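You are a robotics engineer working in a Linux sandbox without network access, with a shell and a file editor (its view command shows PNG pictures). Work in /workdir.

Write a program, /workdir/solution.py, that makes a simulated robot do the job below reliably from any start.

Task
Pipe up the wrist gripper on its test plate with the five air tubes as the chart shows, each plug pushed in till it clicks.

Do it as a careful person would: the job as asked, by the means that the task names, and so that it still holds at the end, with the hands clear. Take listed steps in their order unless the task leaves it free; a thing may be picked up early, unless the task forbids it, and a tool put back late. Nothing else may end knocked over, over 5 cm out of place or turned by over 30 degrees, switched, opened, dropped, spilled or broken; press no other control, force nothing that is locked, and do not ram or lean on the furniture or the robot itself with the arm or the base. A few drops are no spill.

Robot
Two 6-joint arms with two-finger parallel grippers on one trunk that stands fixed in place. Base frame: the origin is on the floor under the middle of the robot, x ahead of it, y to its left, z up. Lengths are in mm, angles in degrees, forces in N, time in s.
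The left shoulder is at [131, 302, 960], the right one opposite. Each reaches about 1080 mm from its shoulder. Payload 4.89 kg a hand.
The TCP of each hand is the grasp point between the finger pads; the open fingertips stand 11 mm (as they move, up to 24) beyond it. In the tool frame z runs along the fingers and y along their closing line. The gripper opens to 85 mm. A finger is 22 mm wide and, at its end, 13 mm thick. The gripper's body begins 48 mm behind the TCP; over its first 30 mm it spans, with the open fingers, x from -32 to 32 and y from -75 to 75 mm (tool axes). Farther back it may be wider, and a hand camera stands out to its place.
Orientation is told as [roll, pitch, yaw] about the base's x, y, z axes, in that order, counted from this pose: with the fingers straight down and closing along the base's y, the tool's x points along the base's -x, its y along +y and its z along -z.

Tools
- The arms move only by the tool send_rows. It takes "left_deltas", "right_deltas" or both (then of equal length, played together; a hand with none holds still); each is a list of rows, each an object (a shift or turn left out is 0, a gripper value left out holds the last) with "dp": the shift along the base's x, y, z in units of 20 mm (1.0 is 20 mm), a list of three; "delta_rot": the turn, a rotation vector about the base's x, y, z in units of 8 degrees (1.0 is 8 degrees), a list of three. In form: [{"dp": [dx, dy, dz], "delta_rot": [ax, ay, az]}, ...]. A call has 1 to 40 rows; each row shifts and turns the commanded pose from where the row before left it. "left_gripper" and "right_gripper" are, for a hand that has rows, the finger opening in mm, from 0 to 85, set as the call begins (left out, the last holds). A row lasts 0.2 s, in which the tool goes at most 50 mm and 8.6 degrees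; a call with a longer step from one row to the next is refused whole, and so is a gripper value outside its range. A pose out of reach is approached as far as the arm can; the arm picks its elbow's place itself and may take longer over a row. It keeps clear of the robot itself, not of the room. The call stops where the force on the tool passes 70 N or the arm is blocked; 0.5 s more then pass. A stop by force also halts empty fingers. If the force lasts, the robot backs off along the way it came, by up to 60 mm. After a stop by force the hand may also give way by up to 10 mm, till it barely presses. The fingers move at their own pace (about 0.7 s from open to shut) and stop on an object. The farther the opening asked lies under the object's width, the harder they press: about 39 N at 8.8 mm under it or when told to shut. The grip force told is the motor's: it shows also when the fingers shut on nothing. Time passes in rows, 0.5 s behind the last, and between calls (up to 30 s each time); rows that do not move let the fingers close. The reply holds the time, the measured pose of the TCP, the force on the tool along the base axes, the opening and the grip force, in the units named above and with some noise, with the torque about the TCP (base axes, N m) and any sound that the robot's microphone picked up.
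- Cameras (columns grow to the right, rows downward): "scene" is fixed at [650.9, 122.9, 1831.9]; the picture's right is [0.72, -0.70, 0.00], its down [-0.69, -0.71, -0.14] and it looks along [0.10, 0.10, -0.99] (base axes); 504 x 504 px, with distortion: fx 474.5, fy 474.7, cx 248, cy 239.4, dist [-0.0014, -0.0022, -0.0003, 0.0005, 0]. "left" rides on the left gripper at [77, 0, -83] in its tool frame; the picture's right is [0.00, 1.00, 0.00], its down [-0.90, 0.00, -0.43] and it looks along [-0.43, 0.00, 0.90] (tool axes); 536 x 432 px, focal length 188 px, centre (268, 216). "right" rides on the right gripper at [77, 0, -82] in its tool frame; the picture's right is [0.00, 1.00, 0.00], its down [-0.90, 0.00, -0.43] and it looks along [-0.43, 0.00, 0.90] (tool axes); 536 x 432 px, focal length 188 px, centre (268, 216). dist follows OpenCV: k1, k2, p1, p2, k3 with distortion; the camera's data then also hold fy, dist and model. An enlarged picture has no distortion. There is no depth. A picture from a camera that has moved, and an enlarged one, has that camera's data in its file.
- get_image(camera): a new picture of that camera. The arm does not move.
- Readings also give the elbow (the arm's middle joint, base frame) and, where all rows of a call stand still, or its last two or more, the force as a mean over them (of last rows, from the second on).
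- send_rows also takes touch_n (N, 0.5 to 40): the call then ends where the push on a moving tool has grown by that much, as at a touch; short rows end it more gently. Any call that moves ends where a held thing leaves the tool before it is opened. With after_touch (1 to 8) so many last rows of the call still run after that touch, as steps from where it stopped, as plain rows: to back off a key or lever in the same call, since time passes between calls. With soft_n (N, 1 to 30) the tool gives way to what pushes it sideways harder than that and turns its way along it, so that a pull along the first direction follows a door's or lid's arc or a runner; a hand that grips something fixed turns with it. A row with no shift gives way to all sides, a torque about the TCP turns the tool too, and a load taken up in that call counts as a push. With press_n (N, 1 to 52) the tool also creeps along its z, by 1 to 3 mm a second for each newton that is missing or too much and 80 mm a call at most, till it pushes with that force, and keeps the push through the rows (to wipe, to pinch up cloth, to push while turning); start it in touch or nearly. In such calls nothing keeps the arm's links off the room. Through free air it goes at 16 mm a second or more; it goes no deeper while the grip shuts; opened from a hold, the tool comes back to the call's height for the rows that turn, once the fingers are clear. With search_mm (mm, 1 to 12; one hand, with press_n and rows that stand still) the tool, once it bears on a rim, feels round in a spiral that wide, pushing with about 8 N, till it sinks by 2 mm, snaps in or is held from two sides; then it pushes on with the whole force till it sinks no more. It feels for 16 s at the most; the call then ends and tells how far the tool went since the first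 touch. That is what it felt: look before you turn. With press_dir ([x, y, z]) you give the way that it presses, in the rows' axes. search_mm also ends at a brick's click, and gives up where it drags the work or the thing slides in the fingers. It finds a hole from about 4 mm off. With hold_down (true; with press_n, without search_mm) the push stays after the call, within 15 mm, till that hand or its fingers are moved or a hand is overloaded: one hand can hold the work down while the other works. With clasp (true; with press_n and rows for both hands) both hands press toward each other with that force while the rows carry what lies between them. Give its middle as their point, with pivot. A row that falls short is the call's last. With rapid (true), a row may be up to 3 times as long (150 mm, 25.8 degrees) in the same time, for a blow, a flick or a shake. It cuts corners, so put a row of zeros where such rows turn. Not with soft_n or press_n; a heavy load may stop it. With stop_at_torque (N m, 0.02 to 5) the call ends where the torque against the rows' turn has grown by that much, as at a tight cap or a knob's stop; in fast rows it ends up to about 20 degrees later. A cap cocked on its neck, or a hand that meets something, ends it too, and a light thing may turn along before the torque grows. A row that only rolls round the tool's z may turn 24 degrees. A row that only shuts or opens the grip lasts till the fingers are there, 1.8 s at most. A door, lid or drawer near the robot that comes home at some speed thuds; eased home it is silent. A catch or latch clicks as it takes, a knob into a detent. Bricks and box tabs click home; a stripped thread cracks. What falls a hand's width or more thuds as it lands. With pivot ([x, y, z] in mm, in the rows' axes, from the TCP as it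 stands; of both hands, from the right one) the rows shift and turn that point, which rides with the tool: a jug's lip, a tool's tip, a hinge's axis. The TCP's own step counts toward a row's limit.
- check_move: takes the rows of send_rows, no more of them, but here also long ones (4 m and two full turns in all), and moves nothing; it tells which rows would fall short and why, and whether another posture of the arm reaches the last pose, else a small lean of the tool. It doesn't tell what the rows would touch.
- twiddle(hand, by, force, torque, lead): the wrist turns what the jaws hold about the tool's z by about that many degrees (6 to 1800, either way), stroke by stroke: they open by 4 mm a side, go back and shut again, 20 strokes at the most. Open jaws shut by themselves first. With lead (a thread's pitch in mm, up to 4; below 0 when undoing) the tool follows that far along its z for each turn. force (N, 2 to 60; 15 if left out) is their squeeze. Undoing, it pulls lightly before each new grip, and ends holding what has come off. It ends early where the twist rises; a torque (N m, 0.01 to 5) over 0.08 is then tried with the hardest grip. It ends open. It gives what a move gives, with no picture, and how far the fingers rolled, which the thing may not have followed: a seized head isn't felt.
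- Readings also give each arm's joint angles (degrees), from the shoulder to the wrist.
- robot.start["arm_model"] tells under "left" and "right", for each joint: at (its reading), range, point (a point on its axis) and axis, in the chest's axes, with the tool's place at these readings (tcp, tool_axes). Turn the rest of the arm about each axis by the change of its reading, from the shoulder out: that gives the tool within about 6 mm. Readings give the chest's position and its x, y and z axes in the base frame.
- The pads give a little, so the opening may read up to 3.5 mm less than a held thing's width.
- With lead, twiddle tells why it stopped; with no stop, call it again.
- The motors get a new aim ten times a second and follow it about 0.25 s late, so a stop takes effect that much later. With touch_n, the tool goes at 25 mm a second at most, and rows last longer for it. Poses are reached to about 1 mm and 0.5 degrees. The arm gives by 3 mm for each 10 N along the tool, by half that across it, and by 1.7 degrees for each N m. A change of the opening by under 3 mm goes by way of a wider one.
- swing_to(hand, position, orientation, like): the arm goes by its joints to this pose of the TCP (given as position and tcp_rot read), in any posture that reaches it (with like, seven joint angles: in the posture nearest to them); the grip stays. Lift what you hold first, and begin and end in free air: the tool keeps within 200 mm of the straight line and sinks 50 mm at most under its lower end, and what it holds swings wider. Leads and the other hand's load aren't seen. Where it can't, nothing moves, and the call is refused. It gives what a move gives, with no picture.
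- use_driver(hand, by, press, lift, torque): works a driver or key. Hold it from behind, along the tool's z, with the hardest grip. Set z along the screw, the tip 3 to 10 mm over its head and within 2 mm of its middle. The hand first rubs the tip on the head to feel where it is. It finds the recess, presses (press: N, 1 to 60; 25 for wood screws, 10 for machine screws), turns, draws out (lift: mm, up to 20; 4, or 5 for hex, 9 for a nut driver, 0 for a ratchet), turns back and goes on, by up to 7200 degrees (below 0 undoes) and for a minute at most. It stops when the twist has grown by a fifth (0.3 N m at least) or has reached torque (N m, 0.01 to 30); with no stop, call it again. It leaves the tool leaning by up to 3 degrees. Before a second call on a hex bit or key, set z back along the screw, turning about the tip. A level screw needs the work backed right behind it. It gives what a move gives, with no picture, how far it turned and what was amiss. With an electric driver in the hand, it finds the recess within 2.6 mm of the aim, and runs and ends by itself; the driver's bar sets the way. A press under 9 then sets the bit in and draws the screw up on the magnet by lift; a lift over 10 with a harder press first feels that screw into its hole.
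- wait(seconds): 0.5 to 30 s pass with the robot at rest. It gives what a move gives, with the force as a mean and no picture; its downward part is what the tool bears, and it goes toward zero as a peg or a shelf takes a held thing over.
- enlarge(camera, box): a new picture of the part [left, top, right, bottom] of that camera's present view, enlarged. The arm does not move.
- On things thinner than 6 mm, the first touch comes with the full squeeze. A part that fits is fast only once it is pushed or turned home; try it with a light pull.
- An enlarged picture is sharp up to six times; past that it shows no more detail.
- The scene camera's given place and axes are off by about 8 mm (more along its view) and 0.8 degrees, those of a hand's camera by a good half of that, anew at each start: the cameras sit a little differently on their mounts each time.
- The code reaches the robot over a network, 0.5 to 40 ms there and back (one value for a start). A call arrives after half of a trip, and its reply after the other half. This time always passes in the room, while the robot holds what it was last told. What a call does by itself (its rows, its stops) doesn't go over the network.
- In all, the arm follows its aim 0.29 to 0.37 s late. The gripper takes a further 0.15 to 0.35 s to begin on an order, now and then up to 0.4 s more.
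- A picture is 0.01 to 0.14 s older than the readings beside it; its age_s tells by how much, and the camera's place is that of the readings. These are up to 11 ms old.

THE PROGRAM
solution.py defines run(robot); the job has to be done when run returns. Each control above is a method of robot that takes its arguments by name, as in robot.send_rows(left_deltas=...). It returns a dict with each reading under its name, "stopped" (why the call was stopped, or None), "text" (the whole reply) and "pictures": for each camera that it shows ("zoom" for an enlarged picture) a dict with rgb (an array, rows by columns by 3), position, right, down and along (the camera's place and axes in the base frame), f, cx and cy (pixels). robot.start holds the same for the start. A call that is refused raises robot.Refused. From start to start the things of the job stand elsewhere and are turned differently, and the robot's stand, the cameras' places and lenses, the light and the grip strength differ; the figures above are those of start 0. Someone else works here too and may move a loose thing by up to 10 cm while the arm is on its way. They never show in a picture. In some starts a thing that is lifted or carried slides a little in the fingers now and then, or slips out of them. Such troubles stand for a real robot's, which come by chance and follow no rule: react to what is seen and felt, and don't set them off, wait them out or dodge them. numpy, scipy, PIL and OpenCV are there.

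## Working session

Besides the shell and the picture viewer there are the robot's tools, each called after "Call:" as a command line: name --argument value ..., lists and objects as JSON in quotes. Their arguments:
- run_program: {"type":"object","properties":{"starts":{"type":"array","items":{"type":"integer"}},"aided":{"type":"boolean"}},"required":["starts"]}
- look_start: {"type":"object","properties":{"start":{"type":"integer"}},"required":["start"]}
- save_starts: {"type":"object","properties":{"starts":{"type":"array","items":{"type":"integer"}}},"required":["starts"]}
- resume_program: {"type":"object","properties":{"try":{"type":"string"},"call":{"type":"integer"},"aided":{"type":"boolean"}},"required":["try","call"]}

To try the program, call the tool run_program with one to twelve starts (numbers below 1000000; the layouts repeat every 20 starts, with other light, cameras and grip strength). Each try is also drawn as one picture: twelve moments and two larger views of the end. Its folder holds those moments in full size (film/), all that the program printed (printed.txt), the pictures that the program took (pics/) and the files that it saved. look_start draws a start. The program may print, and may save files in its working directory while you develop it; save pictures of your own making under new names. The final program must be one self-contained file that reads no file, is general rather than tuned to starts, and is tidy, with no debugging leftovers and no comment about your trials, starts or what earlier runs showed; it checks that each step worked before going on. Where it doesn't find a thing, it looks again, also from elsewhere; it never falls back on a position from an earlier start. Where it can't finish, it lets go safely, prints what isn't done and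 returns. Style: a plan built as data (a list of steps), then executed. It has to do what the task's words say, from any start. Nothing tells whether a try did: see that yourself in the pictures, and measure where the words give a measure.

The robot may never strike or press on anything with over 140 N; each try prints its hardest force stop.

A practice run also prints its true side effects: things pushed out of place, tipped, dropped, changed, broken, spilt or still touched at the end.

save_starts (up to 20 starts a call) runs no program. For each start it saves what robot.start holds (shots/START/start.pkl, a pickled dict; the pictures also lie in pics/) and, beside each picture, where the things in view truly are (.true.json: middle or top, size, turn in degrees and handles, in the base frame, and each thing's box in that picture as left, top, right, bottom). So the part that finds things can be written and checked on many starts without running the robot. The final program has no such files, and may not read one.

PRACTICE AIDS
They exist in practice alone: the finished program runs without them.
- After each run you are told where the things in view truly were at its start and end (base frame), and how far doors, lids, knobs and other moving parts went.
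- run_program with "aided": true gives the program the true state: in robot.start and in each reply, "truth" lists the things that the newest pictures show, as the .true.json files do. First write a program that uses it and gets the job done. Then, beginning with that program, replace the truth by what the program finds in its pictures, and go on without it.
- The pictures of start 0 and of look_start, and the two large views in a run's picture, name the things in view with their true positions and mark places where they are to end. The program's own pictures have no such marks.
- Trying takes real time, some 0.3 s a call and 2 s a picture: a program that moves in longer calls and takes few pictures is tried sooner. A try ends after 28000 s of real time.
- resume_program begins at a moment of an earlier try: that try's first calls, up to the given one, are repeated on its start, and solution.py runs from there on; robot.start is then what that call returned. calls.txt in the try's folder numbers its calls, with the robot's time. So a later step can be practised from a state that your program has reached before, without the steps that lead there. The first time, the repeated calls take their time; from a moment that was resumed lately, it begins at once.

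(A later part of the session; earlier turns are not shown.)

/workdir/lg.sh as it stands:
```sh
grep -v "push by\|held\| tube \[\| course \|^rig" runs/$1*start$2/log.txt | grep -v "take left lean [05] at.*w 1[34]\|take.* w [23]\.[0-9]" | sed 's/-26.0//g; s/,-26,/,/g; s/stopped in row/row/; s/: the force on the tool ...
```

Call:
run_program --starts '[140,144,146,147,150,154,156,142,143,145,148,149]' --aided true

```text
start 140: the program ran to its end; ended at 1020 s after 649 calls; force stops 0; side effects: none; picture: runs/034_start140/film.png
truly, at the start (base frame, mm): blue air tube middle [732.0, 520.0, 743.0]; blue tube plug middle [818.0, 548.0, 747.0], turned -84.0 degrees; blue tube plug middle [822.0, 510.0, 747.0], turned -84.0 degrees; red air tube middle [864.0, 475.0, 743.0]; red tube plug middle [988.0, 495.0, 747.0], turned -90.0 degrees; red tube plug middle [988.0, 457.0, 747.0], turned -90.0 degrees; yellow air tube middle [725.0, 432.0, 743.0]; yellow tube plug middle [847.0, 403.0, 747.0], turned -112.0 degrees; yellow tube plug middle [833.0, 367.0, 747.0], turned -112.0 degrees; green air tube middle [860.0, -14.0, 745.0]; green tube plug middle [981.0, 19.0, 747.0], turned -87.0 degrees; green tube plug middle [995.0, -24.0, 747.0], turned -87.0 degrees; black air tube middle [878.0, -56.0, 744.0]; black tube plug middle [1011.0, -96.0, 747.0], turned -114.0 degrees; black tube plug middle [986.0, -130.0, 747.0], turned -109.0 degrees; white element middle [725.0, -265.0, 776.0], turned -90.0 degrees
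truly, at the end (base frame, mm): blue air tube middle [811.0, 253.0, 825.0]; blue tube plug middle [892.0, 228.0, 840.0], turned -90.0 degrees; blue tube plug middle [892.0, 286.0, 840.0], turned -90.0 degrees; red air tube middle [753.0, 206.0, 777.0]; red tube plug middle [892.0, 190.0, 840.0], turned -90.0 degrees; red tube plug middle [808.0, 134.0, 773.0], turned -90.0 degrees; yellow air tube middle [755.0, 167.0, 775.0]; yellow tube plug middle [892.0, 152.0, 840.0], turned -90.0 degrees; yellow tube plug middle [808.0, 92.0, 773.0], turned -90.0 degrees; green air tube middle [742.0, 132.0, 776.0]; green tube plug middle [808.0, 226.0, 773.0], turned -90.0 degrees; green tube plug middle [892.0, 114.0, 840.0], turned -90.0 degrees; black air tube middle [738.0, 142.0, 776.0]; black tube plug middle [808.0, 268.0, 773.0], turned -90.0 degrees; black tube plug middle [892.0, 76.0, 840.0], turned -90.0 degrees; star knob middle [745.0, -380.0, 887.0], turned -90.0 degrees
[219s n13] REACH left [np.float64(-53.45539946326167), np.float64(-308.5515966286952), 230.0] [ -52.3 -305.9  186.3]
[493s n44] REACH left [np.float64(9.720017682986356), np.float64(-239.8750272505261), 230.0] [   5.2 -237.8  159.2]
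[587s n54] The green tube to C: the plug slipped out of the fingers.
[834s n74] The red tube to A: the plug slipped out of the fingers.
clicked 10 heard 10 real 1568 cpu 75

start 144: the program ran to its end; ended at 835 s after 580 calls; force stops 1, the hardest at 75 N; side effects: none; picture: runs/034_start144/film.png
truly, at the start (base frame, mm): blue air tube middle [914.0, 458.0, 743.0]; blue tube plug middle [999.0, 488.0, 747.0], turned -83.0 degrees; blue tube plug middle [1004.0, 450.0, 747.0], turned -83.0 degrees; red air tube middle [639.0, 481.0, 742.0]; red tube plug middle [763.0, 463.0, 747.0], turned -107.0 degrees; red tube plug middle [752.0, 427.0, 747.0], turned -107.0 degrees; yellow air tube middle [822.0, 394.0, 743.0]; yellow tube plug middle [941.0, 433.0, 747.0], turned -80.0 degrees; yellow tube plug middle [948.0, 396.0, 747.0], turned -80.0 degrees; green air tube middle [858.0, -49.0, 743.0]; green tube plug middle [981.0, -5.0, 747.0], turned -79.0 degrees; green tube plug middle [988.0, -42.0, 747.0], turned -79.0 degrees; black air tube middle [749.0, -108.0, 743.0]; black tube plug middle [884.0, -105.0, 747.0], turned -97.0 degrees; black tube plug middle [880.0, -143.0, 747.0], turned -97.0 degrees; knurled collet nut middle [680.0, 704.0, 753.0], turned 180.0 degrees
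truly, at the end (base frame, mm): blue air tube middle [807.0, 269.0, 835.0]; blue tube plug middle [892.0, 286.0, 840.0], turned 90.0 degrees; blue tube plug middle [892.0, 228.0, 840.0], turned -91.0 degrees; red air tube middle [753.0, 206.0, 778.0]; red tube plug middle [892.0, 190.0, 840.0], turned -90.0 degrees; red tube plug middle [808.0, 134.0, 773.0], turned -90.0 degrees; yellow air tube middle [746.0, 152.0, 774.0]; yellow tube plug middle [892.0, 152.0, 840.0], turned -90.0 degrees; yellow tube plug middle [806.0, 92.0, 773.0], turned -90.0 degrees; green air tube middle [744.0, 130.0, 777.0]; green tube plug middle [808.0, 226.0, 773.0], turned -90.0 degrees; green tube plug middle [892.0, 114.0, 840.0], turned -90.0 degrees; black air tube middle [738.0, 143.0, 776.0]; black tube plug middle [808.0, 268.0, 773.0], turned -90.0 degrees; black tube plug middle [892.0, 76.0, 840.0], turned -90.0 degrees; star knob middle [745.0, -380.0, 887.0], turned -90.0 degrees
[220s n14] The yellow tube to B: the plug slipped out of the fingers.
[603s n45] The blue tube to P: the plug slipped out of the fingers.
[736s n149] REACH left [  59. -154.  187.] [  57.7 -131.   181.2]
[740s n151] The blue tube to AIR: the plug is not in its port.
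[830s n160] REACH left [  59. -154.  187.] [  57.4 -124.4  185.8]
clicked 10 heard 10 real 1192 cpu 45

start 146: the program ran to its end; ended at 1015 s after 694 calls; force stops 0; side effects: none; picture: runs/034_start146/film.png
truly, at the start (base frame, mm): blue air tube middle [885.0, 565.0, 743.0]; blue tube plug middle [975.0, 577.0, 747.0], turned -95.0 degrees; blue tube plug middle [972.0, 539.0, 747.0], turned -95.0 degrees; red air tube middle [855.0, 511.0, 743.0]; red tube plug middle [977.0, 478.0, 747.0], turned -114.0 degrees; red tube plug middle [961.0, 443.0, 747.0], turned -114.0 degrees; yellow air tube middle [718.0, 415.0, 743.0]; yellow tube plug middle [841.0, 442.0, 747.0], turned -86.0 degrees; yellow tube plug middle [843.0, 404.0, 747.0], turned -86.0 degrees; green air tube middle [635.0, 178.0, 742.0]; green tube plug middle [762.0, 148.0, 747.0], turned -112.0 degrees; green tube plug middle [748.0, 112.0, 747.0], turned -112.0 degrees; black air tube middle [895.0, -92.0, 743.0]; black tube plug middle [1015.0, -29.0, 747.0], turned -70.0 degrees; black tube plug middle [1028.0, -64.0, 747.0], turned -70.0 degrees; white element middle [725.0, -215.0, 776.0], turned -90.0 degrees
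truly, at the end (base frame, mm): blue air tube middle [816.0, 298.0, 821.0]; blue tube plug middle [892.0, 278.0, 840.0], turned -90.0 degrees; blue tube plug middle [892.0, 336.0, 840.0], turned -90.0 degrees; red air tube middle [762.0, 264.0, 806.0]; red tube plug middle [892.0, 240.0, 840.0], turned -90.0 degrees; red tube plug middle [805.0, 184.0, 773.0], turned -90.0 degrees; yellow air tube middle [755.0, 219.0, 776.0]; yellow tube plug middle [892.0, 202.0, 840.0], turned -90.0 degrees; yellow tube plug middle [808.0, 142.0, 773.0], turned -90.0 degrees; green air tube middle [742.0, 223.0, 782.0]; green tube plug middle [808.0, 276.0, 773.0], turned 90.0 degrees; green tube plug middle [891.0, 164.0, 840.0], turned -90.0 degrees; black air tube middle [743.0, 181.0, 776.0]; black tube plug middle [808.0, 317.0, 773.0], turned -89.0 degrees; black tube plug middle [892.0, 126.0, 840.0], turned -90.0 degrees; filter canister middle [745.0, -330.0, 827.0], turned -90.0 degrees
[444s n29] The black tube to LEFT OPEN: the plug did not click.
[542s n35] The red tube to A: the plug slipped out of the fingers.
[725s n110] The blue tube to AIR: the plug slipped out of the fingers.
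[834s n121] The green tube to LEFT GRIP: the plug is not in its port.
clicked 10 heard 11 real 1615 cpu 64

start 147: the program ran to its end; ended at 981 s after 651 calls; force stops 0; side effects: none; picture: runs/034_start147/film.png
truly, at the start (base frame, mm): blue air tube middle [750.0, 544.0, 743.0]; blue tube plug middle [838.0, 564.0, 747.0], turned -89.0 degrees; blue tube plug middle [839.0, 526.0, 747.0], turned -89.0 degrees; red air tube middle [861.0, 418.0, 743.0]; red tube plug middle [970.0, 394.0, 747.0], turned -88.0 degrees; red tube plug middle [971.0, 356.0, 747.0], turned -88.0 degrees; yellow air tube middle [761.0, 387.0, 743.0]; yellow tube plug middle [886.0, 390.0, 747.0], turned -97.0 degrees; yellow tube plug middle [882.0, 352.0, 747.0], turned -97.0 degrees; green air tube middle [827.0, -34.0, 743.0]; green tube plug middle [953.0, 0.0, 747.0], turned -83.0 degrees; green tube plug middle [958.0, -38.0, 747.0], turned -83.0 degrees; black air tube middle [755.0, -195.0, 743.0]; black tube plug middle [861.0, -114.0, 747.0], turned -54.0 degrees; black tube plug middle [883.0, -145.0, 747.0], turned -54.0 degrees; white element middle [725.0, -265.0, 776.0], turned -90.0 degrees
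truly, at the end (base frame, mm): blue air tube middle [822.0, 257.0, 824.0]; blue tube plug middle [892.0, 228.0, 840.0], turned -90.0 degrees; blue tube plug middle [891.0, 286.0, 840.0], turned -90.0 degrees; red air tube middle [765.0, 223.0, 778.0]; red tube plug middle [892.0, 190.0, 839.0], turned -90.0 degrees; red tube plug middle [807.0, 134.0, 773.0], turned -90.0 degrees; yellow air tube middle [757.0, 179.0, 784.0]; yellow tube plug middle [892.0, 152.0, 840.0], turned -90.0 degrees; yellow tube plug middle [808.0, 92.0, 773.0], turned -90.0 degrees; green air tube middle [739.0, 156.0, 779.0]; green tube plug middle [808.0, 226.0, 773.0], turned -90.0 degrees; green tube plug middle [892.0, 114.0, 840.0], turned -90.0 degrees; black air tube middle [737.0, 149.0, 776.0]; black tube plug middle [808.0, 268.0, 773.0], turned -90.0 degrees; black tube plug middle [892.0, 76.0, 840.0], turned -90.0 degrees; star knob middle [745.0, -380.0, 887.0], turned -90.0 degrees
[235s n19] Taking the yellow tube: the fingers met something on the way down.
[592s n49] The red tube to A: the plug slipped out of the fingers.
[746s n95] The red tube to A: the plug did not click.
[835s n101] The blue tube to P: the plug slipped out of the fingers.
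clicked 10 heard 10 real 1479 cpu 54

start 150: the program ran to its end; ended at 851 s after 573 calls; force stops 0; side effects: none; picture: runs/034_start150/film.png
truly, at the start (base frame, mm): blue air tube middle [692.0, 520.0, 743.0]; blue tube plug middle [780.0, 543.0, 747.0], turned -87.0 degrees; blue tube plug middle [781.0, 505.0, 747.0], turned -87.0 degrees; red air tube middle [770.0, 451.0, 743.0]; red tube plug middle [892.0, 479.0, 747.0], turned -86.0 degrees; red tube plug middle [895.0, 441.0, 747.0], turned -86.0 degrees; yellow air tube middle [883.0, 350.0, 743.0]; yellow tube plug middle [1001.0, 361.0, 747.0], turned -81.0 degrees; yellow tube plug middle [1007.0, 324.0, 747.0], turned -81.0 degrees; green air tube middle [644.0, 162.0, 743.0]; green tube plug middle [766.0, 117.0, 747.0], turned -118.0 degrees; green tube plug middle [748.0, 83.0, 747.0], turned -118.0 degrees; black air tube middle [838.0, -43.0, 743.0]; black tube plug middle [973.0, -58.0, 747.0], turned -105.0 degrees; black tube plug middle [964.0, -95.0, 747.0], turned -105.0 degrees; knurled collet nut middle [680.0, 704.0, 753.0], turned 180.0 degrees
truly, at the end (base frame, mm): blue air tube middle [811.0, 253.0, 825.0]; blue tube plug middle [892.0, 228.0, 840.0], turned -90.0 degrees; blue tube plug middle [892.0, 286.0, 840.0], turned -90.0 degrees; red air tube middle [754.0, 208.0, 777.0]; red tube plug middle [892.0, 190.0, 840.0], turned -90.0 degrees; red tube plug middle [808.0, 134.0, 773.0], turned -90.0 degrees; yellow air tube middle [784.0, 190.0, 772.0]; yellow tube plug middle [892.0, 152.0, 840.0], turned -90.0 degrees; yellow tube plug middle [808.0, 92.0, 773.0], turned -90.0 degrees; green air tube middle [744.0, 129.0,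 777.0]; green tube plug middle [808.0, 226.0, 773.0], turned -90.0 degrees; green tube plug middle [892.0, 114.0, 840.0], turned -90.0 degrees; black air tube middle [738.0, 143.0, 776.0]; black tube plug middle [808.0, 268.0, 773.0], turned -90.0 degrees; black tube plug middle [892.0, 76.0, 840.0], turned -90.0 degrees; star knob middle [745.0, -380.0, 887.0], turned -90.0 degrees
[333s n22] The yellow tube to B: the plug slipped out of the fingers.
[431s n68] The yellow tube to B: the plug has turned too far in the fingers.
[672s n86] The black tube to D: the plug slipped out of the fingers.
clicked 10 heard 10 real 1257 cpu 45

start 154: the program ran to its end; ended at 731 s after 482 calls; force stops 0; side effects: none; picture: runs/034_start154/film.png
truly, at the start (base frame, mm): blue air tube middle [915.0, 459.0, 743.0]; blue tube plug middle [983.0, 457.0, 747.0], turned -72.0 degrees; blue tube plug middle [994.0, 420.0, 747.0], turned -72.0 degrees; red air tube middle [739.0, 465.0, 743.0]; red tube plug middle [864.0, 478.0, 747.0], turned -93.0 degrees; red tube plug middle [862.0, 440.0, 747.0], turned -93.0 degrees; yellow air tube middle [721.0, 381.0, 743.0]; yellow tube plug middle [845.0, 404.0, 747.0], turned -88.0 degrees; yellow tube plug middle [846.0, 366.0, 747.0], turned -88.0 degrees; green air tube middle [637.0, 37.0, 742.0]; green tube plug middle [766.0, 56.0, 747.0], turned -90.0 degrees; green tube plug middle [766.0, 19.0, 747.0], turned -90.0 degrees; black air tube middle [756.0, -83.0, 743.0]; black tube plug middle [892.0, -78.0, 747.0], turned -96.0 degrees; black tube plug middle [888.0, -116.0, 747.0], turned -96.0 degrees; white element middle [725.0, -265.0, 776.0], turned -90.0 degrees
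truly, at the end (base frame, mm): blue air tube middle [813.0, 244.0, 831.0]; blue tube plug middle [892.0, 228.0, 840.0], turned -90.0 degrees; blue tube plug middle [892.0, 286.0, 840.0], turned -90.0 degrees; red air tube middle [754.0, 208.0, 777.0]; red tube plug middle [892.0, 190.0, 840.0], turned -90.0 degrees; red tube plug middle [808.0, 134.0, 773.0], turned -90.0 degrees; yellow air tube middle [762.0, 174.0, 772.0]; yellow tube plug middle [892.0, 152.0, 840.0], turned -90.0 degrees; yellow tube plug middle [808.0, 91.0, 773.0], turned -89.0 degrees; green air tube middle [744.0, 132.0, 775.0]; green tube plug middle [808.0, 226.0, 773.0], turned -90.0 degrees; green tube plug middle [892.0, 114.0, 840.0], turned -90.0 degrees; black air tube middle [740.0, 140.0, 776.0]; black tube plug middle [808.0, 268.0, 773.0], turned -90.0 degrees; black tube plug middle [892.0, 76.0, 840.0], turned -90.0 degrees; star knob middle [745.0, -380.0, 887.0], turned -90.0 degrees
[211s n12] The yellow tube to B: the plug slipped out of the fingers.
[486s n59] The black tube to D: the plug slipped out of the fingers.
clicked 10 heard 10 real 1115 cpu 40

start 156: the program ran to its end; ended at 943 s after 621 calls; force stops 0; side effects: none; picture: runs/034_start156/film.png
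truly, at the start (base frame, mm): blue air tube middle [894.0, 384.0, 743.0]; blue tube plug middle [963.0, 446.0, 747.0], turned -59.0 degrees; blue tube plug middle [979.0, 411.0, 747.0], turned -59.0 degrees; red air tube middle [707.0, 497.0, 743.0]; red tube plug middle [829.0, 468.0, 747.0], turned -112.0 degrees; red tube plug middle [815.0, 433.0, 747.0], turned -112.0 degrees; yellow air tube middle [786.0, 358.0, 743.0]; yellow tube plug middle [898.0, 421.0, 747.0], turned -70.0 degrees; yellow tube plug middle [908.0, 378.0, 747.0], turned -69.0 degrees; green air tube middle [793.0, 4.0, 744.0]; green tube plug middle [924.0, 8.0, 747.0], turned -94.0 degrees; green tube plug middle [920.0, -17.0, 747.0], turned -91.0 degrees; black air tube middle [819.0, -59.0, 744.0]; black tube plug middle [949.0, -100.0, 747.0], turned -112.0 degrees; black tube plug middle [930.0, -134.0, 747.0], turned -119.0 degrees; white element middle [725.0, -265.0, 776.0], turned -90.0 degrees
truly, at the end (base frame, mm): blue air tube middle [820.0, 281.0, 835.0]; blue tube plug middle [892.0, 228.0, 840.0], turned 89.0 degrees; blue tube plug middle [890.0, 286.0, 840.0], turned -91.0 degrees; red air tube middle [755.0, 208.0, 776.0]; red tube plug middle [892.0, 190.0, 840.0], turned -90.0 degrees; red tube plug middle [808.0, 134.0, 773.0], turned -90.0 degrees; yellow air tube middle [755.0, 168.0, 775.0]; yellow tube plug middle [892.0, 152.0, 840.0], turned -90.0 degrees; yellow tube plug middle [808.0, 92.0, 773.0], turned -90.0 degrees; green air tube middle [741.0, 153.0, 774.0]; green tube plug middle [808.0, 226.0, 773.0], turned -90.0 degrees; green tube plug middle [892.0, 114.0, 840.0], turned -90.0 degrees; black air tube middle [753.0, 125.0, 788.0];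 black tube plug middle [808.0, 268.0, 773.0], turned -90.0 degrees; black tube plug middle [892.0, 76.0, 840.0], turned -90.0 degrees; star knob middle [745.0, -380.0, 887.0], turned -90.0 degrees
[482s n38] The black tube to D: the plug slipped out of the fingers.
[688s n53] The blue tube to P: the plug slipped out of the fingers.
[841s n157] Taking the blue tube: the fingers shut to 0.0 mm.
clicked 10 heard 10 real 1445 cpu 49

start 142: the program ran to its end; ended at 696 s after 452 calls; force stops 0; side effects: none; picture: runs/034_start142/film.png
truly, at the start (base frame, mm): blue air tube middle [689.0, 491.0, 743.0]; blue tube plug middle [765.0, 541.0, 747.0], turned -69.0 degrees; blue tube plug middle [779.0, 505.0, 747.0], turned -69.0 degrees; red air tube middle [836.0, 453.0, 743.0]; red tube plug middle [958.0, 483.0, 747.0], turned -85.0 degrees; red tube plug middle [961.0, 445.0, 747.0], turned -85.0 degrees; yellow air tube middle [762.0, 379.0, 743.0]; yellow tube plug middle [886.0, 401.0, 747.0], turned -89.0 degrees; yellow tube plug middle [887.0, 363.0, 747.0], turned -89.0 degrees; green air tube middle [857.0, -47.0, 743.0]; green tube plug middle [983.0, -13.0, 747.0], turned -83.0 degrees; green tube plug middle [988.0, -51.0, 747.0], turned -83.0 degrees; black air tube middle [708.0, -112.0, 743.0]; black tube plug middle [840.0, -87.0, 747.0], turned -88.0 degrees; black tube plug middle [844.0, -116.0, 747.0], turned -84.0 degrees; white element middle [725.0, -265.0, 776.0], turned -90.0 degrees
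truly, at the end (base frame, mm): blue air tube middle [811.0, 253.0, 825.0]; blue tube plug middle [892.0, 228.0, 840.0], turned -90.0 degrees; blue tube plug middle [892.0, 286.0, 840.0], turned -90.0 degrees; red air tube middle [754.0, 208.0, 777.0]; red tube plug middle [892.0, 190.0, 840.0], turned -90.0 degrees; red tube plug middle [808.0, 134.0, 773.0], turned -90.0 degrees; yellow air tube middle [755.0, 167.0, 776.0]; yellow tube plug middle [892.0, 152.0, 840.0], turned -90.0 degrees; yellow tube plug middle [808.0, 92.0, 773.0], turned -90.0 degrees; green air tube middle [744.0, 130.0, 776.0]; green tube plug middle [808.0, 226.0, 773.0], turned -90.0 degrees; green tube plug middle [892.0, 114.0, 840.0], turned -90.0 degrees; black air tube middle [739.0, 143.0, 775.0]; black tube plug middle [808.0, 268.0, 773.0], turned -90.0 degrees; black tube plug middle [892.0, 76.0, 840.0], turned -90.0 degrees; star knob middle [745.0, -380.0, 887.0], turned -90.0 degrees
[313s n22] The green tube to LEFT GRIP: the plug slipped out of the fingers.
[508s n36] The red tube to A: the plug slipped out of the fingers.
clicked 10 heard 10 real 991 cpu 37

start 143: the program ran to its end; ended at 863 s after 562 calls; force stops 0; side effects: none; picture: runs/034_start143/film.png
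truly, at the start (base frame, mm): blue air tube middle [882.0, 494.0, 743.0]; blue tube plug middle [969.0, 469.0, 747.0], turned -118.0 degrees; blue tube plug middle [951.0, 436.0, 747.0], turned -118.0 degrees; red air tube middle [844.0, 409.0, 743.0]; red tube plug middle [959.0, 388.0, 747.0], turned -92.0 degrees; red tube plug middle [958.0, 350.0, 747.0], turned -92.0 degrees; yellow air tube middle [708.0, 354.0, 743.0]; yellow tube plug middle [828.0, 393.0, 747.0], turned -80.0 degrees; yellow tube plug middle [834.0, 355.0, 747.0], turned -80.0 degrees; green air tube middle [682.0, -86.0, 743.0]; green tube plug middle [783.0, -4.0, 747.0], turned -59.0 degrees; green tube plug middle [803.0, -37.0, 747.0], turned -59.0 degrees; black air tube middle [806.0, -193.0, 743.0]; black tube plug middle [910.0, -114.0, 747.0], turned -62.0 degrees; black tube plug middle [928.0, -148.0, 747.0], turned -62.0 degrees; white element middle [725.0, -265.0, 776.0], turned -90.0 degrees
truly, at the end (base frame, mm): blue air tube middle [813.0, 244.0, 825.0]; blue tube plug middle [892.0, 228.0, 840.0], turned -90.0 degrees; blue tube plug middle [892.0, 286.0, 840.0], turned -91.0 degrees; red air tube middle [769.0, 225.0, 779.0]; red tube plug middle [892.0, 190.0, 840.0], turned -90.0 degrees; red tube plug middle [808.0, 134.0, 773.0], turned -90.0 degrees; yellow air tube middle [748.0, 157.0, 775.0]; yellow tube plug middle [892.0, 152.0, 840.0], turned -90.0 degrees; yellow tube plug middle [808.0, 92.0, 773.0], turned -90.0 degrees; green air tube middle [776.0, 105.0, 783.0]; green tube plug middle [892.0, 114.0, 840.0], turned 91.0 degrees; green tube plug middle [808.0, 225.0, 773.0], turned -89.0 degrees; black air tube middle [735.0, 148.0, 777.0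]; black tube plug middle [808.0, 268.0, 773.0], turned -90.0 degrees; black tube plug middle [892.0, 76.0, 840.0], turned -90.0 degrees; star knob middle [745.0, -380.0, 887.0], turned -90.0 degrees
[239s n16] The yellow tube to B: the plug slipped out of the fingers.
[478s n72] The green tube to C: the plug slipped out of the fingers.
clicked 10 heard 10 real 1296 cpu 46

start 145: the program ran to its end; ended at 801 s after 522 calls; force stops 0; side effects: none; picture: runs/034_start145/film.png
truly, at the start (base frame, mm): blue air tube middle [799.0, 549.0, 743.0]; blue tube plug middle [889.0, 561.0, 747.0], turned -95.0 degrees; blue tube plug middle [885.0, 523.0, 747.0], turned -95.0 degrees; red air tube middle [834.0, 391.0, 743.0]; red tube plug middle [959.0, 405.0, 747.0], turned -93.0 degrees; red tube plug middle [957.0, 367.0, 747.0], turned -93.0 degrees; yellow air tube middle [699.0, 327.0, 743.0]; yellow tube plug middle [808.0, 389.0, 747.0], turned -67.0 degrees; yellow tube plug middle [822.0, 354.0, 747.0], turned -69.0 degrees; green air tube middle [665.0, 33.0, 743.0]; green tube plug middle [794.0, 14.0, 747.0], turned -107.0 degrees; green tube plug middle [783.0, -23.0, 747.0], turned -107.0 degrees; black air tube middle [877.0, -166.0, 743.0]; black tube plug middle [994.0, -98.0, 747.0], turned -68.0 degrees; black tube plug middle [1009.0, -133.0, 747.0], turned -68.0 degrees; white element middle [725.0, -265.0, 776.0], turned -90.0 degrees
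truly, at the end (base frame, mm): blue air tube middle [799.0, 549.0, 743.0]; blue tube plug middle [889.0, 561.0, 747.0], turned -95.0 degrees; blue tube plug middle [885.0, 523.0, 747.0], turned -95.0 degrees; red air tube middle [652.0, 108.0, 750.0]; red tube plug middle [702.0, 181.0, 747.0], turned -60.0 degrees; red tube plug middle [808.0, 134.0, 773.0], turned -90.0 degrees; yellow air tube middle [744.0, 152.0, 779.0]; yellow tube plug middle [892.0, 152.0, 840.0], turned -90.0 degrees; yellow tube plug middle [808.0, 92.0, 773.0], turned -90.0 degrees; green air tube middle [740.0, 133.0, 784.0]; green tube plug middle [808.0, 226.0, 773.0], turned -90.0 degrees; green tube plug middle [892.0, 114.0, 840.0], turned -90.0 degrees; black air tube middle [736.0, 145.0, 779.0]; black tube plug middle [808.0, 268.0, 773.0], turned -90.0 degrees; black tube plug middle [892.0, 76.0, 840.0], turned -90.0 degrees; star knob middle [745.0, -380.0, 887.0], turned -90.0 degrees
[99s n6] Taking the yellow tube: the hand does not get at the plug.
[322s n32] The yellow tube to B: the plug slipped out of the fingers.
[508s n70] The green tube to LEFT GRIP: the plug slipped out of the fingers.
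[795s n239] red A no red plug could be taken
ABORT
clicked 7 heard 7 real 1262 cpu 54

start 148: the program ran to its end; ended at 1244 s after 776 calls; force stops 0; side effects: none; picture: runs/034_start148/film.png
truly, at the start (base frame, mm): blue air tube middle [924.0, 448.0, 744.0]; blue tube plug middle [1007.0, 469.0, 747.0], turned -78.0 degrees; blue tube plug middle [1015.0, 431.0, 747.0], turned -78.0 degrees; red air tube middle [803.0, 480.0, 743.0]; red tube plug middle [927.0, 504.0, 747.0], turned -88.0 degrees; red tube plug middle [928.0, 466.0, 747.0], turned -88.0 degrees; yellow air tube middle [783.0, 354.0, 743.0]; yellow tube plug middle [899.0, 401.0, 747.0], turned -76.0 degrees; yellow tube plug middle [908.0, 365.0, 747.0], turned -76.0 degrees; green air tube middle [864.0, 11.0, 743.0]; green tube plug middle [996.0, 17.0, 747.0], turned -104.0 degrees; green tube plug middle [987.0, -19.0, 747.0], turned -104.0 degrees; black air tube middle [805.0, -163.0, 743.0]; black tube plug middle [922.0, -95.0, 747.0], turned -68.0 degrees; black tube plug middle [937.0, -130.0, 747.0], turned -68.0 degrees; white element middle [725.0, -265.0, 776.0], turned -90.0 degrees
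truly, at the end (base frame, mm): blue air tube middle [812.0, 252.0, 833.0]; blue tube plug middle [892.0, 286.0, 840.0], turned 90.0 degrees; blue tube plug middle [892.0, 228.0, 840.0], turned 90.0 degrees; red air tube middle [761.0, 221.0, 779.0]; red tube plug middle [892.0, 190.0, 840.0], turned -90.0 degrees; red tube plug middle [808.0, 134.0, 773.0], turned -91.0 degrees; yellow air tube middle [756.0, 170.0, 775.0]; yellow tube plug middle [892.0, 152.0, 840.0], turned -90.0 degrees; yellow tube plug middle [808.0, 92.0, 773.0], turned -90.0 degrees; green air tube middle [808.0, 214.0, 798.0]; green tube plug middle [808.0, 226.0, 773.0], turned -90.0 degrees; green tube plug middle [892.0, 114.0, 840.0], turned -90.0 degrees; black air tube middle [741.0, 138.0, 776.0]; black tube plug middle [806.0, 268.0, 773.0], turned -91.0 degrees; black tube plug middle [892.0, 76.0, 840.0], turned -90.0 degrees; star knob middle [745.0, -380.0, 887.0], turned -90.0 degrees
[373s n26] The green tube to C: the plug slipped out of the fingers.
[418s n30] The green tube to C: the plug is not in its port.
[765s n115] Taking the red tube: the fingers met something on the way down.
[802s n154] Taking the red tube: the fingers met something on the way down.
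[928s n236] Taking the red tube: the hand does not get at the plug.
[1065s n395] The red tube to A: the plug slipped out of the fingers.
clicked 10 heard 10 real 1909 cpu 74

start 149: the program ran to its end; ended at 832 s after 556 calls; force stops 0; side effects: none; picture: runs/034_start149/film.png
truly, at the start (base frame, mm): blue air tube middle [886.0, 549.0, 743.0]; blue tube plug middle [976.0, 534.0, 747.0], turned -111.0 degrees; blue tube plug middle [962.0, 499.0, 747.0], turned -111.0 degrees; red air tube middle [746.0, 460.0, 743.0]; red tube plug middle [871.0, 471.0, 747.0], turned -94.0 degrees; red tube plug middle [868.0, 433.0, 747.0], turned -94.0 degrees; yellow air tube middle [674.0, 319.0, 743.0]; yellow tube plug middle [774.0, 395.0, 747.0], turned -61.0 degrees; yellow tube plug middle [792.0, 362.0, 747.0], turned -61.0 degrees; green air tube middle [664.0, -35.0, 744.0]; green tube plug middle [791.0, -5.0, 747.0], turned -85.0 degrees; green tube plug middle [794.0, -42.0, 747.0], turned -85.0 degrees; black air tube middle [814.0, -49.0, 743.0]; black tube plug middle [949.0, -35.0, 747.0], turned -92.0 degrees; black tube plug middle [948.0, -73.0, 747.0], turned -92.0 degrees; knurled collet nut middle [680.0, 704.0, 753.0], turned 180.0 degrees
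truly, at the end (base frame, mm): blue air tube middle [811.0, 253.0, 824.0]; blue tube plug middle [892.0, 228.0, 840.0], turned -91.0 degrees; blue tube plug middle [892.0, 286.0, 840.0], turned -90.0 degrees; red air tube middle [753.0, 206.0, 777.0]; red tube plug middle [892.0, 190.0, 840.0], turned -90.0 degrees; red tube plug middle [808.0, 134.0, 773.0], turned -90.0 degrees; yellow air tube middle [761.0, 176.0, 782.0]; yellow tube plug middle [892.0, 152.0, 840.0], turned -90.0 degrees; yellow tube plug middle [808.0, 92.0, 773.0], turned -90.0 degrees; green air tube middle [744.0, 131.0, 776.0]; green tube plug middle [808.0, 226.0, 773.0], turned -90.0 degrees; green tube plug middle [892.0, 114.0, 840.0], turned -90.0 degrees; black air tube middle [739.0, 144.0, 775.0]; black tube plug middle [808.0, 268.0, 773.0], turned -90.0 degrees; black tube plug middle [892.0, 76.0, 840.0], turned -90.0 degrees; star knob middle [745.0, -380.0, 887.0], turned -90.0 degrees
[81s n2] The yellow tube to RIGHT OPEN: the plug slipped out of the fingers.
[256s n17] The yellow tube to B: the plug is not in its port.
[498s n59] The black tube to LEFT OPEN: the plug slipped out of the fingers.
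[663s n75] The red tube to A: the plug has turned too far in the fingers.
clicked 10 heard 10 real 1288 cpu 42
```

```bash
cd /workdir; cp -r src src_v6; sh lg.sh 034 145 170 | tail -32; echo ------; sh lg.sh 034 144 190 | tail -42
```

```text
 72 over (-55,-235,y-60,s1.20) (-18,71,y30,s1.12) | true (-20,72,y32) (-57,-232,y-59)
 73 close (-19.6,71.6,) y32 p0.0 | true (-20.1,71.5,-25.7) y32 p-5.0 crowd 0.018
 take left lean 10 at [-35.6 61.7 -7. ] err [-0.5 -0.8 -0.1] w 14.0 slack 3.1
green C t 560.8 call 363
 77 over | true (-57,-228,y-58)
 78 over (-58,-231,y-60,s1.13) | true (-57,-228,y-58)
 79 close (-57.3,-228.6,) y-59 p0.0 | true (-57.4,-228.5,) y-58 p0.0 crowd 0.000
 BIAS [0. 2.5 1. ]
black LEFT OPEN t 618.0 call 400
 82 over (190,-276,y15,s1.06) | true (186,-275,y22) (201,-310,y22)
 pull 228 black right cost 33 [ 22.9 -339.7 -31. ] -> [-156.9 -252.6] twist 3 lift 15 plug (35,-248,y-3)
 85 over (21,-239,y0,s1.11) (45,-320,y0,s0.97) | true (20,-239,y-2) (44,-322,y-7)
 86 close (19.9,-239.4,) y-3 p0.0 | true (20.4,-238.9,) y-2 p0.0 crowd 0.000
black D t 704.3 call 449
 88 over (-37,-230,y-60,s1.00) | true (-36,-225,y-55)
 89 close (-36.3,-225.3,) y-54 p0.0 | true (-36.1,-225.2,) y-55 p0.0 crowd 0.000
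 BIAS [0. 2.5 1. ]
red A t 759.2 call 489
 92 over (-104,7,y30,s0.75) | true (-107,5,y30)
 93 over | true (-107,5,y30)
 139 STRAY None
 140 close None | true (-106.8,5.3,) y30 p0.0 
 141 over (-102,7,y30,s0.73) | true (-107,5,y30)
 142 over | true (-107,5,y30)
 188 STRAY None
 189 over (-104,7,y30,s0.74) | true (-107,5,y30)
 190 over | true (-107,5,y30)
 191 over | true (-107,5,y30)
 192 over (-102,7,y30,s0.75) | true (-107,5,y30)
 193 over | true (-107,5,y30)
 239 STRAY None
!! red A no red plug could be taken
------
 42 close (196.5,271.6,) y8 p0.0 | true (196.3,271.2,-25.9) y7 p0.0 crowd 0.000
 take left lean 10 at [177.8 269.1 -7. ] err [ 0.4 -0.4 0. ] w 14.3 slack 3.1
blue P t 573.2 call 392
 44 over (7,227,y60,s1.07) | true (5,227,-25,y66)
 45 close (5.6,227.0,) y63 p0.0 | true (4.6,226.6,-25.5) y66 p-4.0 crowd 0.011
 DROP at [46.3 48.1 85.3]
!! The blue tube to P: the plug slipped out of the fingers.
blue P t 606.5 call 414
 46 over | true (48,42,24,y-53)
 47 over | true (48,42,24,y-53)
 48 over (-5,56,y-60,s0.70) | true (48,42,24,y-53)
 49 over | true (48,42,24,y-53)
 93 STRAY 29
 pull 900 blue left cost 377 [-29. 136. 51.] -> [ 56.6 307. ] twist 2 lift 65 plug (52,190,y-52)
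 take left lean 0 at [-28.6 136.3 48.6] err [ 0.3 0.1 -0. ] w 1.5 slack 26.0
 STOP 642.8 call 437 row 10 (left hand)
 STOP 652.6 call 442 row 5 (left hand): the force on the tool passed its limit at 75 N (the readings are from after the 
 heard: pop, thud
 96 over (2,146,y-75,s0.73) | true (-20,174,-20,y-121) (51,153,-8,y1)
 97 over | true (-40,176,y-88) (48,187,y-3)
 143 STRAY None
 144 close (48.0,187.0,) y-3 p0.0 | true (-40.4,176.4,-26.1) y-88 p-1.0 crowd 0.000
 146 gaps {'P': 3.9}
 147 gaps {'LEFT OPEN': -0.3, 'LEFT GRIP': -0.1, 'RIGHT GRIP': -0.3, 'RIGHT OPEN': 1.0}
 148 gaps {'AIR': None, 'P': -1.1, 'A': -0.3, 'B': 0.2, 'C': -0.5, 'D': None}
 149 gaps {'AIR': None}
!! REACH left [ 59. -154. 187.] [ 57.7 -131. 181.2]
 150 gaps {'D': -0.6}
blue AIR t 735.7 call 507
 151 gaps {'AIR': None}
!! The blue tube to AIR: the plug is not in its port.
blue AIR t 739.7 call 511
 152 over (-99,103,y-180,s1.10) | true (-101,104,y176)
 153 over (-98,105,y-180,s1.02) | true (-101,104,y176)
 pull 769 blue left cost 278 [-60.6 106.7 -17. ] -> [ -2.6 242.9] twist -4 lift 15 plug (-49,250,y150)
 heard: thud
 156 over (11,269,y120,s1.08) | true (19,257,-22,y-60)
 157 close (11.8,270.9,-22.1) y116 p8.9 | true (11.4,271.1,-21.5) y120 p10.0 crowd 0.000
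 159 gaps {'LEFT OPEN': -0.3, 'LEFT GRIP': 0.1, 'RIGHT GRIP': -0.4, 'RIGHT OPEN': 0.5}
 160 gaps {'AIR': -0.6, 'P': -0.5, 'A': -0.0, 'B': 0.4, 'C': -0.3, 'D': None}
!! REACH left [ 59. -154. 187.] [ 57.4 -124.4 185.8]
 161 gaps {'D': -0.3}
```

```bash
cd /workdir; for s in 140 144 146 147 150 154 156 142 143 145 148 149; do echo "== $s"; awk '/^(yellow|red|green|black|blue) /{h=$0} /BIAS/{print h; p=1} p&&/BIAS|push by|search|!!|heard|gaps|STOP/{print} /^(yellow|red|green|black|blue) /{p=0}' runs/034_start$s/log.txt | sed 's/  */ /g; s/ t [0-9.]* call.*//; s/push by//; s/clicks/c/' | cut -c1-200; done | head -150
```

```text
== 140
green C
 BIAS [ 0. -2.5 -1. ]
  3.4 to [ 55.6 -69.5 83.3] F [-14.6 1.5 0.8] c 4
 STOP 712.7 call 438 stopped in row 5 (left hand): it sank and bears again, or is held from two sides; the commanded pose is now th
 search [ 62.7 -66.2 84.9] [-0.7 -0.7 -0.1] t: 712.7 | stopped in row 5 (left hand): it sank and bears again, or is held from two sides; the commanded pose is now the measured one
  7.1 to [ 69.7 -66.2 84.8] F [-24.9 3.2 5.1] c 5
black D
 BIAS [-3. 0. 3.]
  6.6 to [ 51.7 -103.8 87.7] F [-2.7 -0.7 -1.7] c 6
  14.6 to [ 66.3 -103.7 85.9] F [-18.2 0.4 -2.7] c 7
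== 144
yellow RIGHT OPEN
 BIAS [-3. 0. 3.]
  7.7 to [-29.8 -87.7 21.2] F [-2.2 1. 0.9] c 0
  13.6 to [-16.2 -87.9 13.8] F [-16.2 -0.2 -9.6] c 0
 4 gaps {'RIGHT OPEN': 5.5}
  10.8 to [-39.3 -88.8 15.9] F [-22.6 0.3 1.8] c 0
 5 gaps {'RIGHT OPEN': 1.2}
black D
 BIAS [ 2.7 0. -2.7]
  2.1 to [ 53.2 -104.6 82.6] F [-20. 1.2 1.7] c 5
 STOP 486.0 call 336 stopped in row 5 (left hand): it sank and bears again, or is held from two sides; the commanded pose is now th
 search [ 60.2 -104.2 85.3] [-1.1 0.1 -0.3] t: 486.0 | stopped in row 5 (left hand): it sank and bears again, or is held from two sides; the commanded pose is now the measured one
  7.0 to [ 67.2 -104.3 85.5] F [-31.8 3.7 4.2] c 6
== 146
black LEFT OPEN
 BIAS [-3. 0. 3.]
  5.9 to [-28.7 87.6 21.4] F [0.2 0.1 0.3] c 5
  13.5 to [-15.2 88.2 15.1] F [-16.3 -0.5 -2.5] c 5
 28 gaps {'LEFT OPEN': 5.6}
  9.8 to [-40. 88.6 14.5] F [-24.3 -0.8 0.9] c 5
 29 gaps {'LEFT OPEN': 3.9}
!! The black tube to LEFT OPEN: the plug did not click.
red A
 BIAS [ 0. -2.5 -1. ]
  4.6 to [54. 7.2 84. ] F [-9.2 -1.8 1.8] c 7
 STOP 688.3 call 449 stopped in row 5 (left hand): it sank and bears again, or is held from two sides; the commanded pose is now th
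 search [61.5 10. 84.8] [-0. 0.2 -0.1] t: 688.3 | stopped in row 5 (left hand): it sank and bears again, or is held from two sides; the commanded pose is now the measured one
  6.8 to [68. 10.1 84.5] F [-27.4 1.1 5.4] c 8
== 147
green C
 BIAS [0. 2.5 1. ]
  5.0 to [ 55. -64.2 85.9] F [-5.2 -2.3 -2.5] c 4
 STOP 433.3 call 288 stopped in row 5 (left hand): it sank and bears again, or is held from two sides; the commanded pose is now th
 search [ 62.3 -65.3 85.3] [-0.7 -0.8 -0.5] t: 433.3 | stopped in row 5 (left hand): it sank and bears again, or is held from two sides; the commanded pose is now the measured one
  7.3 to [ 69.4 -66.1 84.9] F [-25.8 4.3 3.5] c 5
red A
 BIAS [-3. 0. 3.]
  7.2 to [55. 9.9 88.1] F [-2.3 0.9 1. ] c 7
  8.3 to [63.3 9.9 82.9] F [-34.9 2.5 -4. ] c 7
 94 gaps {'A': 6.9}
  10.5 to [43.2 9.7 81.8] F [-26.4 0. 0.1] c 7
 95 gaps {'A': 5.6}
!! The red tube to A: the plug did not click.
== 150
yellow RIGHT OPEN
 BIAS [ 2.7 0. -2.7]
  1.3 to [-29.6 -87.9 15.3] F [-21.7 -0.3 4.4] c 0
 STOP 249.5 call 168 stopped in row 5 (left hand): it sank and bears again, or is held from two sides; the commanded pose is now th
 search [-24.2 -87.9 17.6] [-0.2 -0.4 0. ] t: 249.5 | stopped in row 5 (left hand): it sank and bears again, or is held from two sides; the commanded pose is now the measured one
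  8.6 to [-15.6 -88.1 17.7] F [-33.4 5.4 6.5] c 1
yellow B
 BIAS [-3. 0. 3.]
  7.2 to [ 55. -27.9 88.6] F [-0.9 1.3 0. ] c 2
  5.3 to [ 60.3 -28.8 84.6] F [-48. 4.4 -0.2] c 2
 STOP 430.6 call 288 stopped in row 6 (left hand): the force on the tool changed by as much as was asked; the commanded pose now li
!! The yellow tube to B: the plug has turned too far in the fingers.
== 154
red RIGHT GRIP
 BIAS [ 2.7 0. -2.7]
  1.9 to [-28.7 -46.6 14.5] F [-18.7 1.6 2.6] c 1
 STOP 171.6 call 115 stopped in row 5 (left hand): it sank and bears again, or is held from two sides; the commanded pose is now th
 search [-21.3 -45.6 17.8] [-0.7 0. 0. ] t: 171.6 | stopped in row 5 (left hand): it sank and bears again, or is held from two sides; the commanded pose is now the measured one
  8.8 to [-12.7 -46. 17.1] F [-25.7 3.2 5.1] c 2
blue P
 BIAS [ 0. -2.5 -1. ]
  4.6 to [53.9 45.3 81.5] F [-13.7 0.2 0.8] c 9
 STOP 705.2 call 463 stopped in row 5 (left hand): it sank and bears again, or is held from two sides; the commanded pose is now th
 search [59. 47.4 83.8] [-1.4 -0.3 -0.6] t: 705.2 | stopped in row 5 (left hand): it sank and bears again, or is held from two sides; the commanded pose is now the measured one
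  9.3 to [68. 47.9 83.6] F [-25.1 2.7 3.8] c 10
 88 gaps {'LEFT OPEN': -0.5, 'LEFT GRIP': 0.5, 'RIGHT GRIP': -0.1, 'RIGHT OPEN': 0.1}
 89 gaps {'AIR': -0.7, 'P': -0.8, 'A': -0.0, 'B': 0.5, 'C': 0.3, 'D': -0.2}
== 156
black LEFT OPEN
 BIAS [ 2.7 0. -2.7]
  2.6 to [-30.7 88.2 15.6] F [-17.4 0.5 3.2] c 5
 STOP 443.6 call 291 stopped in row 5 (left hand): it sank and bears again, or is held from two sides; the commanded pose is now th
 search [-23.2 87.5 18.7] [-1. -0.2 -0.8] t: 443.6 | stopped in row 5 (left hand): it sank and bears again, or is held from two sides; the commanded pose is now the measured one
  8.1 to [-15.3 87.7 18. ] F [-25.7 1.7 4.6] c 6
blue AIR
 BIAS [-3. 0. 3.]
  7.1 to [ 54.3 106. 86.9] F [-2.2 -0.5 -0.6] c 8
  14.8 to [ 69.1 106. 82.7] F [-16.2 2.4 -5.6] c 8
 51 gaps {'AIR': 3.4}
  11.2 to [ 47. 105.7 83.5] F [-18. 0.6 2.1] c 9
== 142
yellow RIGHT OPEN
 BIAS [-3. 0. 3.]
  6.8 to [-28.9 -87.3 20.2] F [-2.1 0.2 -0.5] c 0
  14.3 to [-14.6 -87.9 17.9] F [-18.5 0.3 -1.3] c 1
green LEFT GRIP
 BIAS [-3. 0. 3.]
  7.0 to [-28.7 45.8 20.5] F [-0.7 0.1 -0.9] c 3
  14.5 to [-14.2 46.1 18.2] F [-16.5 0.4 -2.1] c 4
== 143
green C
 BIAS [0. 2.5 1. ]
  4.5 to [ 54.9 -63.2 86.7] F [-11.8 -1.1 1.4] c 4
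 STOP 525.3 call 343 stopped in row 5 (left hand): it sank and bears again, or is held from two sides; the commanded pose is now th
 search [ 62.7 -65.7 85.3] [-0.1 0.6 -0.2] t: 525.3 | stopped in row 5 (left hand): it sank and bears again, or is held from two sides; the commanded pose is now the measured one
  7.6 to [ 70.1 -66.3 84.6] F [-21.6 2.4 4.8] c 5
black D
 BIAS [ 0. -2.5 -1. ]
  4.7 to [ 53.4 -106.8 85.2] F [-13.4 -0.1 -0.1] c 6
 STOP 676.2 call 435 stopped in row 5 (left hand): it sank and bears again, or is held from two sides; the commanded pose is now th
 search [ 60.4 -104.8 86. ] [-0.9 -0.7 -0.6] t: 676.2 | stopped in row 5 (left hand): it sank and bears again, or is held from two sides; the commanded pose is now the measured one
  7.9 to [ 68. -104. 85.5] F [-21.6 1.4 1.6] c 7
== 145
green C
 BIAS [0. 2.5 1. ]
  4.6 to [ 55.6 -63.3 85.7] F [-9.4 0.4 2.3] c 4
 STOP 609.2 call 395 stopped in row 5 (left hand): it sank and bears again, or is held from two sides; the commanded pose is now th
 search [ 62.9 -65.8 85.1] [-0.7 -0.5 0.6] t: 609.2 | stopped in row 5 (left hand): it sank and bears again, or is held from two sides; the commanded pose is now the measured one
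  7.1 to [ 69.9 -65.9 85. ] F [-23.3 1.9 3.8] c 5
black D
 BIAS [0. 2.5 1. ]
  5.0 to [ 54.1 -101.1 86.6] F [-14. 0.7 1.7] c 6
 STOP 750.8 call 484 stopped in row 5 (left hand): it sank and bears again, or is held from two sides; the commanded pose is now th
 search [ 61.7 -103.9 86.1] [ 0.2 0.1 -1. ] t: 750.8 | stopped in row 5 (left hand): it sank and bears again, or is held from two sides; the commanded pose is now the measured one
  7.1 to [ 68.3 -104.4 85.7] F [-27.8 5.5 5. ] c 7
== 148
green C
 BIAS [-3. 0. 3.]
  6.5 to [ 54.3 -66.1 87.8] F [-2.8 0.9 -0.6] c 4
  10.2 to [ 64.5 -67. 83.2] F [-31.1 2.1 -3.3] c 4
 30 gaps {'C': None}
!! The green tube to C: the plug is not in its port.
black LEFT OPEN
 BIAS [0. 2.5 1. ]
  4.0 to [-29.3 90.5 18.5] F [-13.1 0.8 2.1] c 5
 STOP 684.3 call 412 stopped in row 5 (left hand): it sank and bears again, or is held from two sides; the commanded pose is now th
 search [-21.7 88.5 18.1] [-1.3 0.7 0.3] t: 684.3 | stopped in row 5 (left hand): it sank and bears again, or is held from two sides; the commanded pose is now the measured one
  6.5 to [-15.4 88. 18. ] F [-23.6 1. 4.7] c 6
== 149
yellow B
 BIAS [-3. 0. 3.]
  7.0 to [ 54.4 -29.1 92.2] F [-5. -0.3 1.2] c 2
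 STOP 247.6 call 164 stopped in row 12 (left hand): the held thing left the tool; the commanded pose is now the measured one
  19.0 to [ 73.4 -28.1 92.4] F [-0.7 -0.1 0.2] c 2
```

```bash
cd /workdir; sh lg.sh 034 146 190 | tail -62; for s in 148 156 147; do echo == $s; grep "gaps\|heard\|STOP.*limit" runs/034_start$s/log.txt; done
```

```text
 39 over | true (67,-0,29,y-20)
 40 over | true (67,-0,29,y-20)
 66 STRAY 29
 pull 786 red left cost 1235 [-51.2 51.9 1. ] -> [-157.9 173.8] twist 47 lift 65 plug (-27,164,y7)
 STOP 584.6 call 388 row 2 (left hand)
 STOP 587.8 call 390 row 5 (left hand)
 69 over | true (63,6,26,y-20)
 70 over | true (63,6,26,y-20)
 71 over | true (63,6,26,y-20)
 72 over | true (63,6,26,y-20)
 73 over | true (63,6,26,y-20)
 102 STRAY 29
 pull 795 red left cost 2282 [-51.8 55.7 1. ] -> [-164.5 150.4] twist -13 lift 65 plug (-33,79,y-23)
 heard: pop
 heard: thud
 105 over (-39,235,y15,s1.07) | true (-39,238,y22)
 106 close (-39.2,237.7,) y22 p0.0 | true (-39.5,238.4,-25.9) y22 p0.0 crowd 0.001
 BIAS [ 0. -2.5 -1. ]
blue AIR t 696.8 call 454
 109 over (166,310,y0,s1.18) (171,348,y0,s1.16) | true (167,347,y-5) (164,309,y-5)
 110 close (163.0,308.4,-24.5) y-5 p0.8 | true (164.0,308.8,-25.9) y-5 p0.0 crowd 0.002
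 DROP at [ 35.3 194.1 109.9]
 heard: thud
!! The blue tube to AIR: the plug slipped out of the fingers.
blue AIR t 728.7 call 476
 111 over (55,217,y15,s1.18) (16,293,y45,s1.09) | true (15,291,y40) (51,216,y17)
 112 close (50.6,216.2,) y18 p0.0 | true (50.7,215.8,-25.9) y17 p0.0 crowd 0.000
blue P t 765.3 call 503
 114 over (13,228,y60,s1.15) | true (12,227,y62)
 115 close (12.1,227.6,) y59 p0.0 | true (11.8,227.5,-25.5) y62 p-4.0 crowd 0.012
 117 gaps {'LEFT OPEN': 0.4, 'LEFT GRIP': None, 'RIGHT GRIP': 2.5, 'RIGHT OPEN': 0.3}
 118 gaps {'LEFT GRIP': None}
 119 gaps {'AIR': -0.7, 'P': -0.8, 'A': -0.1, 'B': 0.4, 'C': -0.3, 'D': None}
 120 gaps {'D': -0.4}
green LEFT GRIP t 827.7 call 556
 121 gaps {'LEFT GRIP': None}
!! The green tube to LEFT GRIP: the plug is not in its port.
green LEFT GRIP t 835.1 call 564
 122 over (-104,28,y-135,s1.02) | true (-92,39,y40)
 123 over (-90,47,y75,s0.92) | true (-92,39,y40)
 124 close None | true (-91.7,38.6,-25.9) y40 p0.0 
 125 over (-104,28,y-135,s1.01) | true (-92,39,y40)
 126 over (-88,47,y75,s0.92) (-65,73,y60,s0.68) | true (-92,39,y40)
 172 STRAY None
 pull 816 green left cost 1149 [-143.9 -17.5 53. ] -> [-178.7 153.5] twist 30 lift 15 plug (-116,156,y74)
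 STOP 876.0 call 594 row 6 (left hand)
 175 over (-135,73,y150,s0.79) | true (-120,65,y-22)
 176 over | true (-120,65,y-22)
 177 over (-136,73,y150,s0.71) | true (-120,65,y-22)
 223 STRAY None
 224 close None | true (-135.3,71.4,-25.5) y158 p-4.0 
 225 over (-135,73,y150,s0.81) | true (-120,65,y-22)
 226 over (-144,72,y165,s0.73) | true (-120,65,y-22)
 227 over (-136,74,y150,s0.73) | true (-120,65,y-22)
 273 STRAY None
 pull 169 green left cost 1461 [-141.8 -50.9 -1. ] -> [-109.9 -75.5] twist -33 lift 15 plug (-123,50,y155)
 276 over (-166,48,y165,s1.09) | true (-150,43,y-15)
 277 over (-166,48,y165,s1.09) (-158,-95,y-180,s0.67) | true (-150,43,y-15)
 278 close (-165.2,48.1,) y165 p0.0 | true (-165.6,47.5,-25.9) y165 p0.0 crowd 0.036
 280 gaps {'LEFT OPEN': 0.3, 'LEFT GRIP': 1.4, 'RIGHT GRIP': 1.9, 'RIGHT OPEN': -0.2}
 281 gaps {'AIR': -0.9, 'P': -1.0, 'A': 0.1, 'B': 0.3, 'C': 0.6, 'D': None}
 282 gaps {'D': -0.7}
== 148
       heard: thud
   30 gaps {'C': None}
   409 gaps {'LEFT OPEN': None, 'LEFT GRIP': -0.2, 'RIGHT GRIP': 0.4, 'RIGHT OPEN': 0.2}
   410 gaps {'AIR': -0.2, 'P': -0.5, 'A': 0.3, 'B': 0.8, 'C': 0.4, 'D': None}
== 156
   51 gaps {'AIR': 3.4}
   167 gaps {'LEFT OPEN': None, 'LEFT GRIP': 0.6, 'RIGHT GRIP': -0.1, 'RIGHT OPEN': 0.5}
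   168 gaps {'AIR': 1.0, 'P': -1.0, 'A': 0.2, 'B': 0.7, 'C': 0.6, 'D': None}
== 147
       heard: thud
   94 gaps {'A': 6.9}
   95 gaps {'A': 5.6}
   96 gaps {'A': 5.7}
   159 gaps {'LEFT OPEN': None, 'LEFT GRIP': 0.2, 'RIGHT GRIP': 0.8, 'RIGHT OPEN': 0.7}
   160 gaps {'AIR': -0.2, 'P': -0.9, 'A': 0.7, 'B': 0.8, 'C': 0.8, 'D': None}
```

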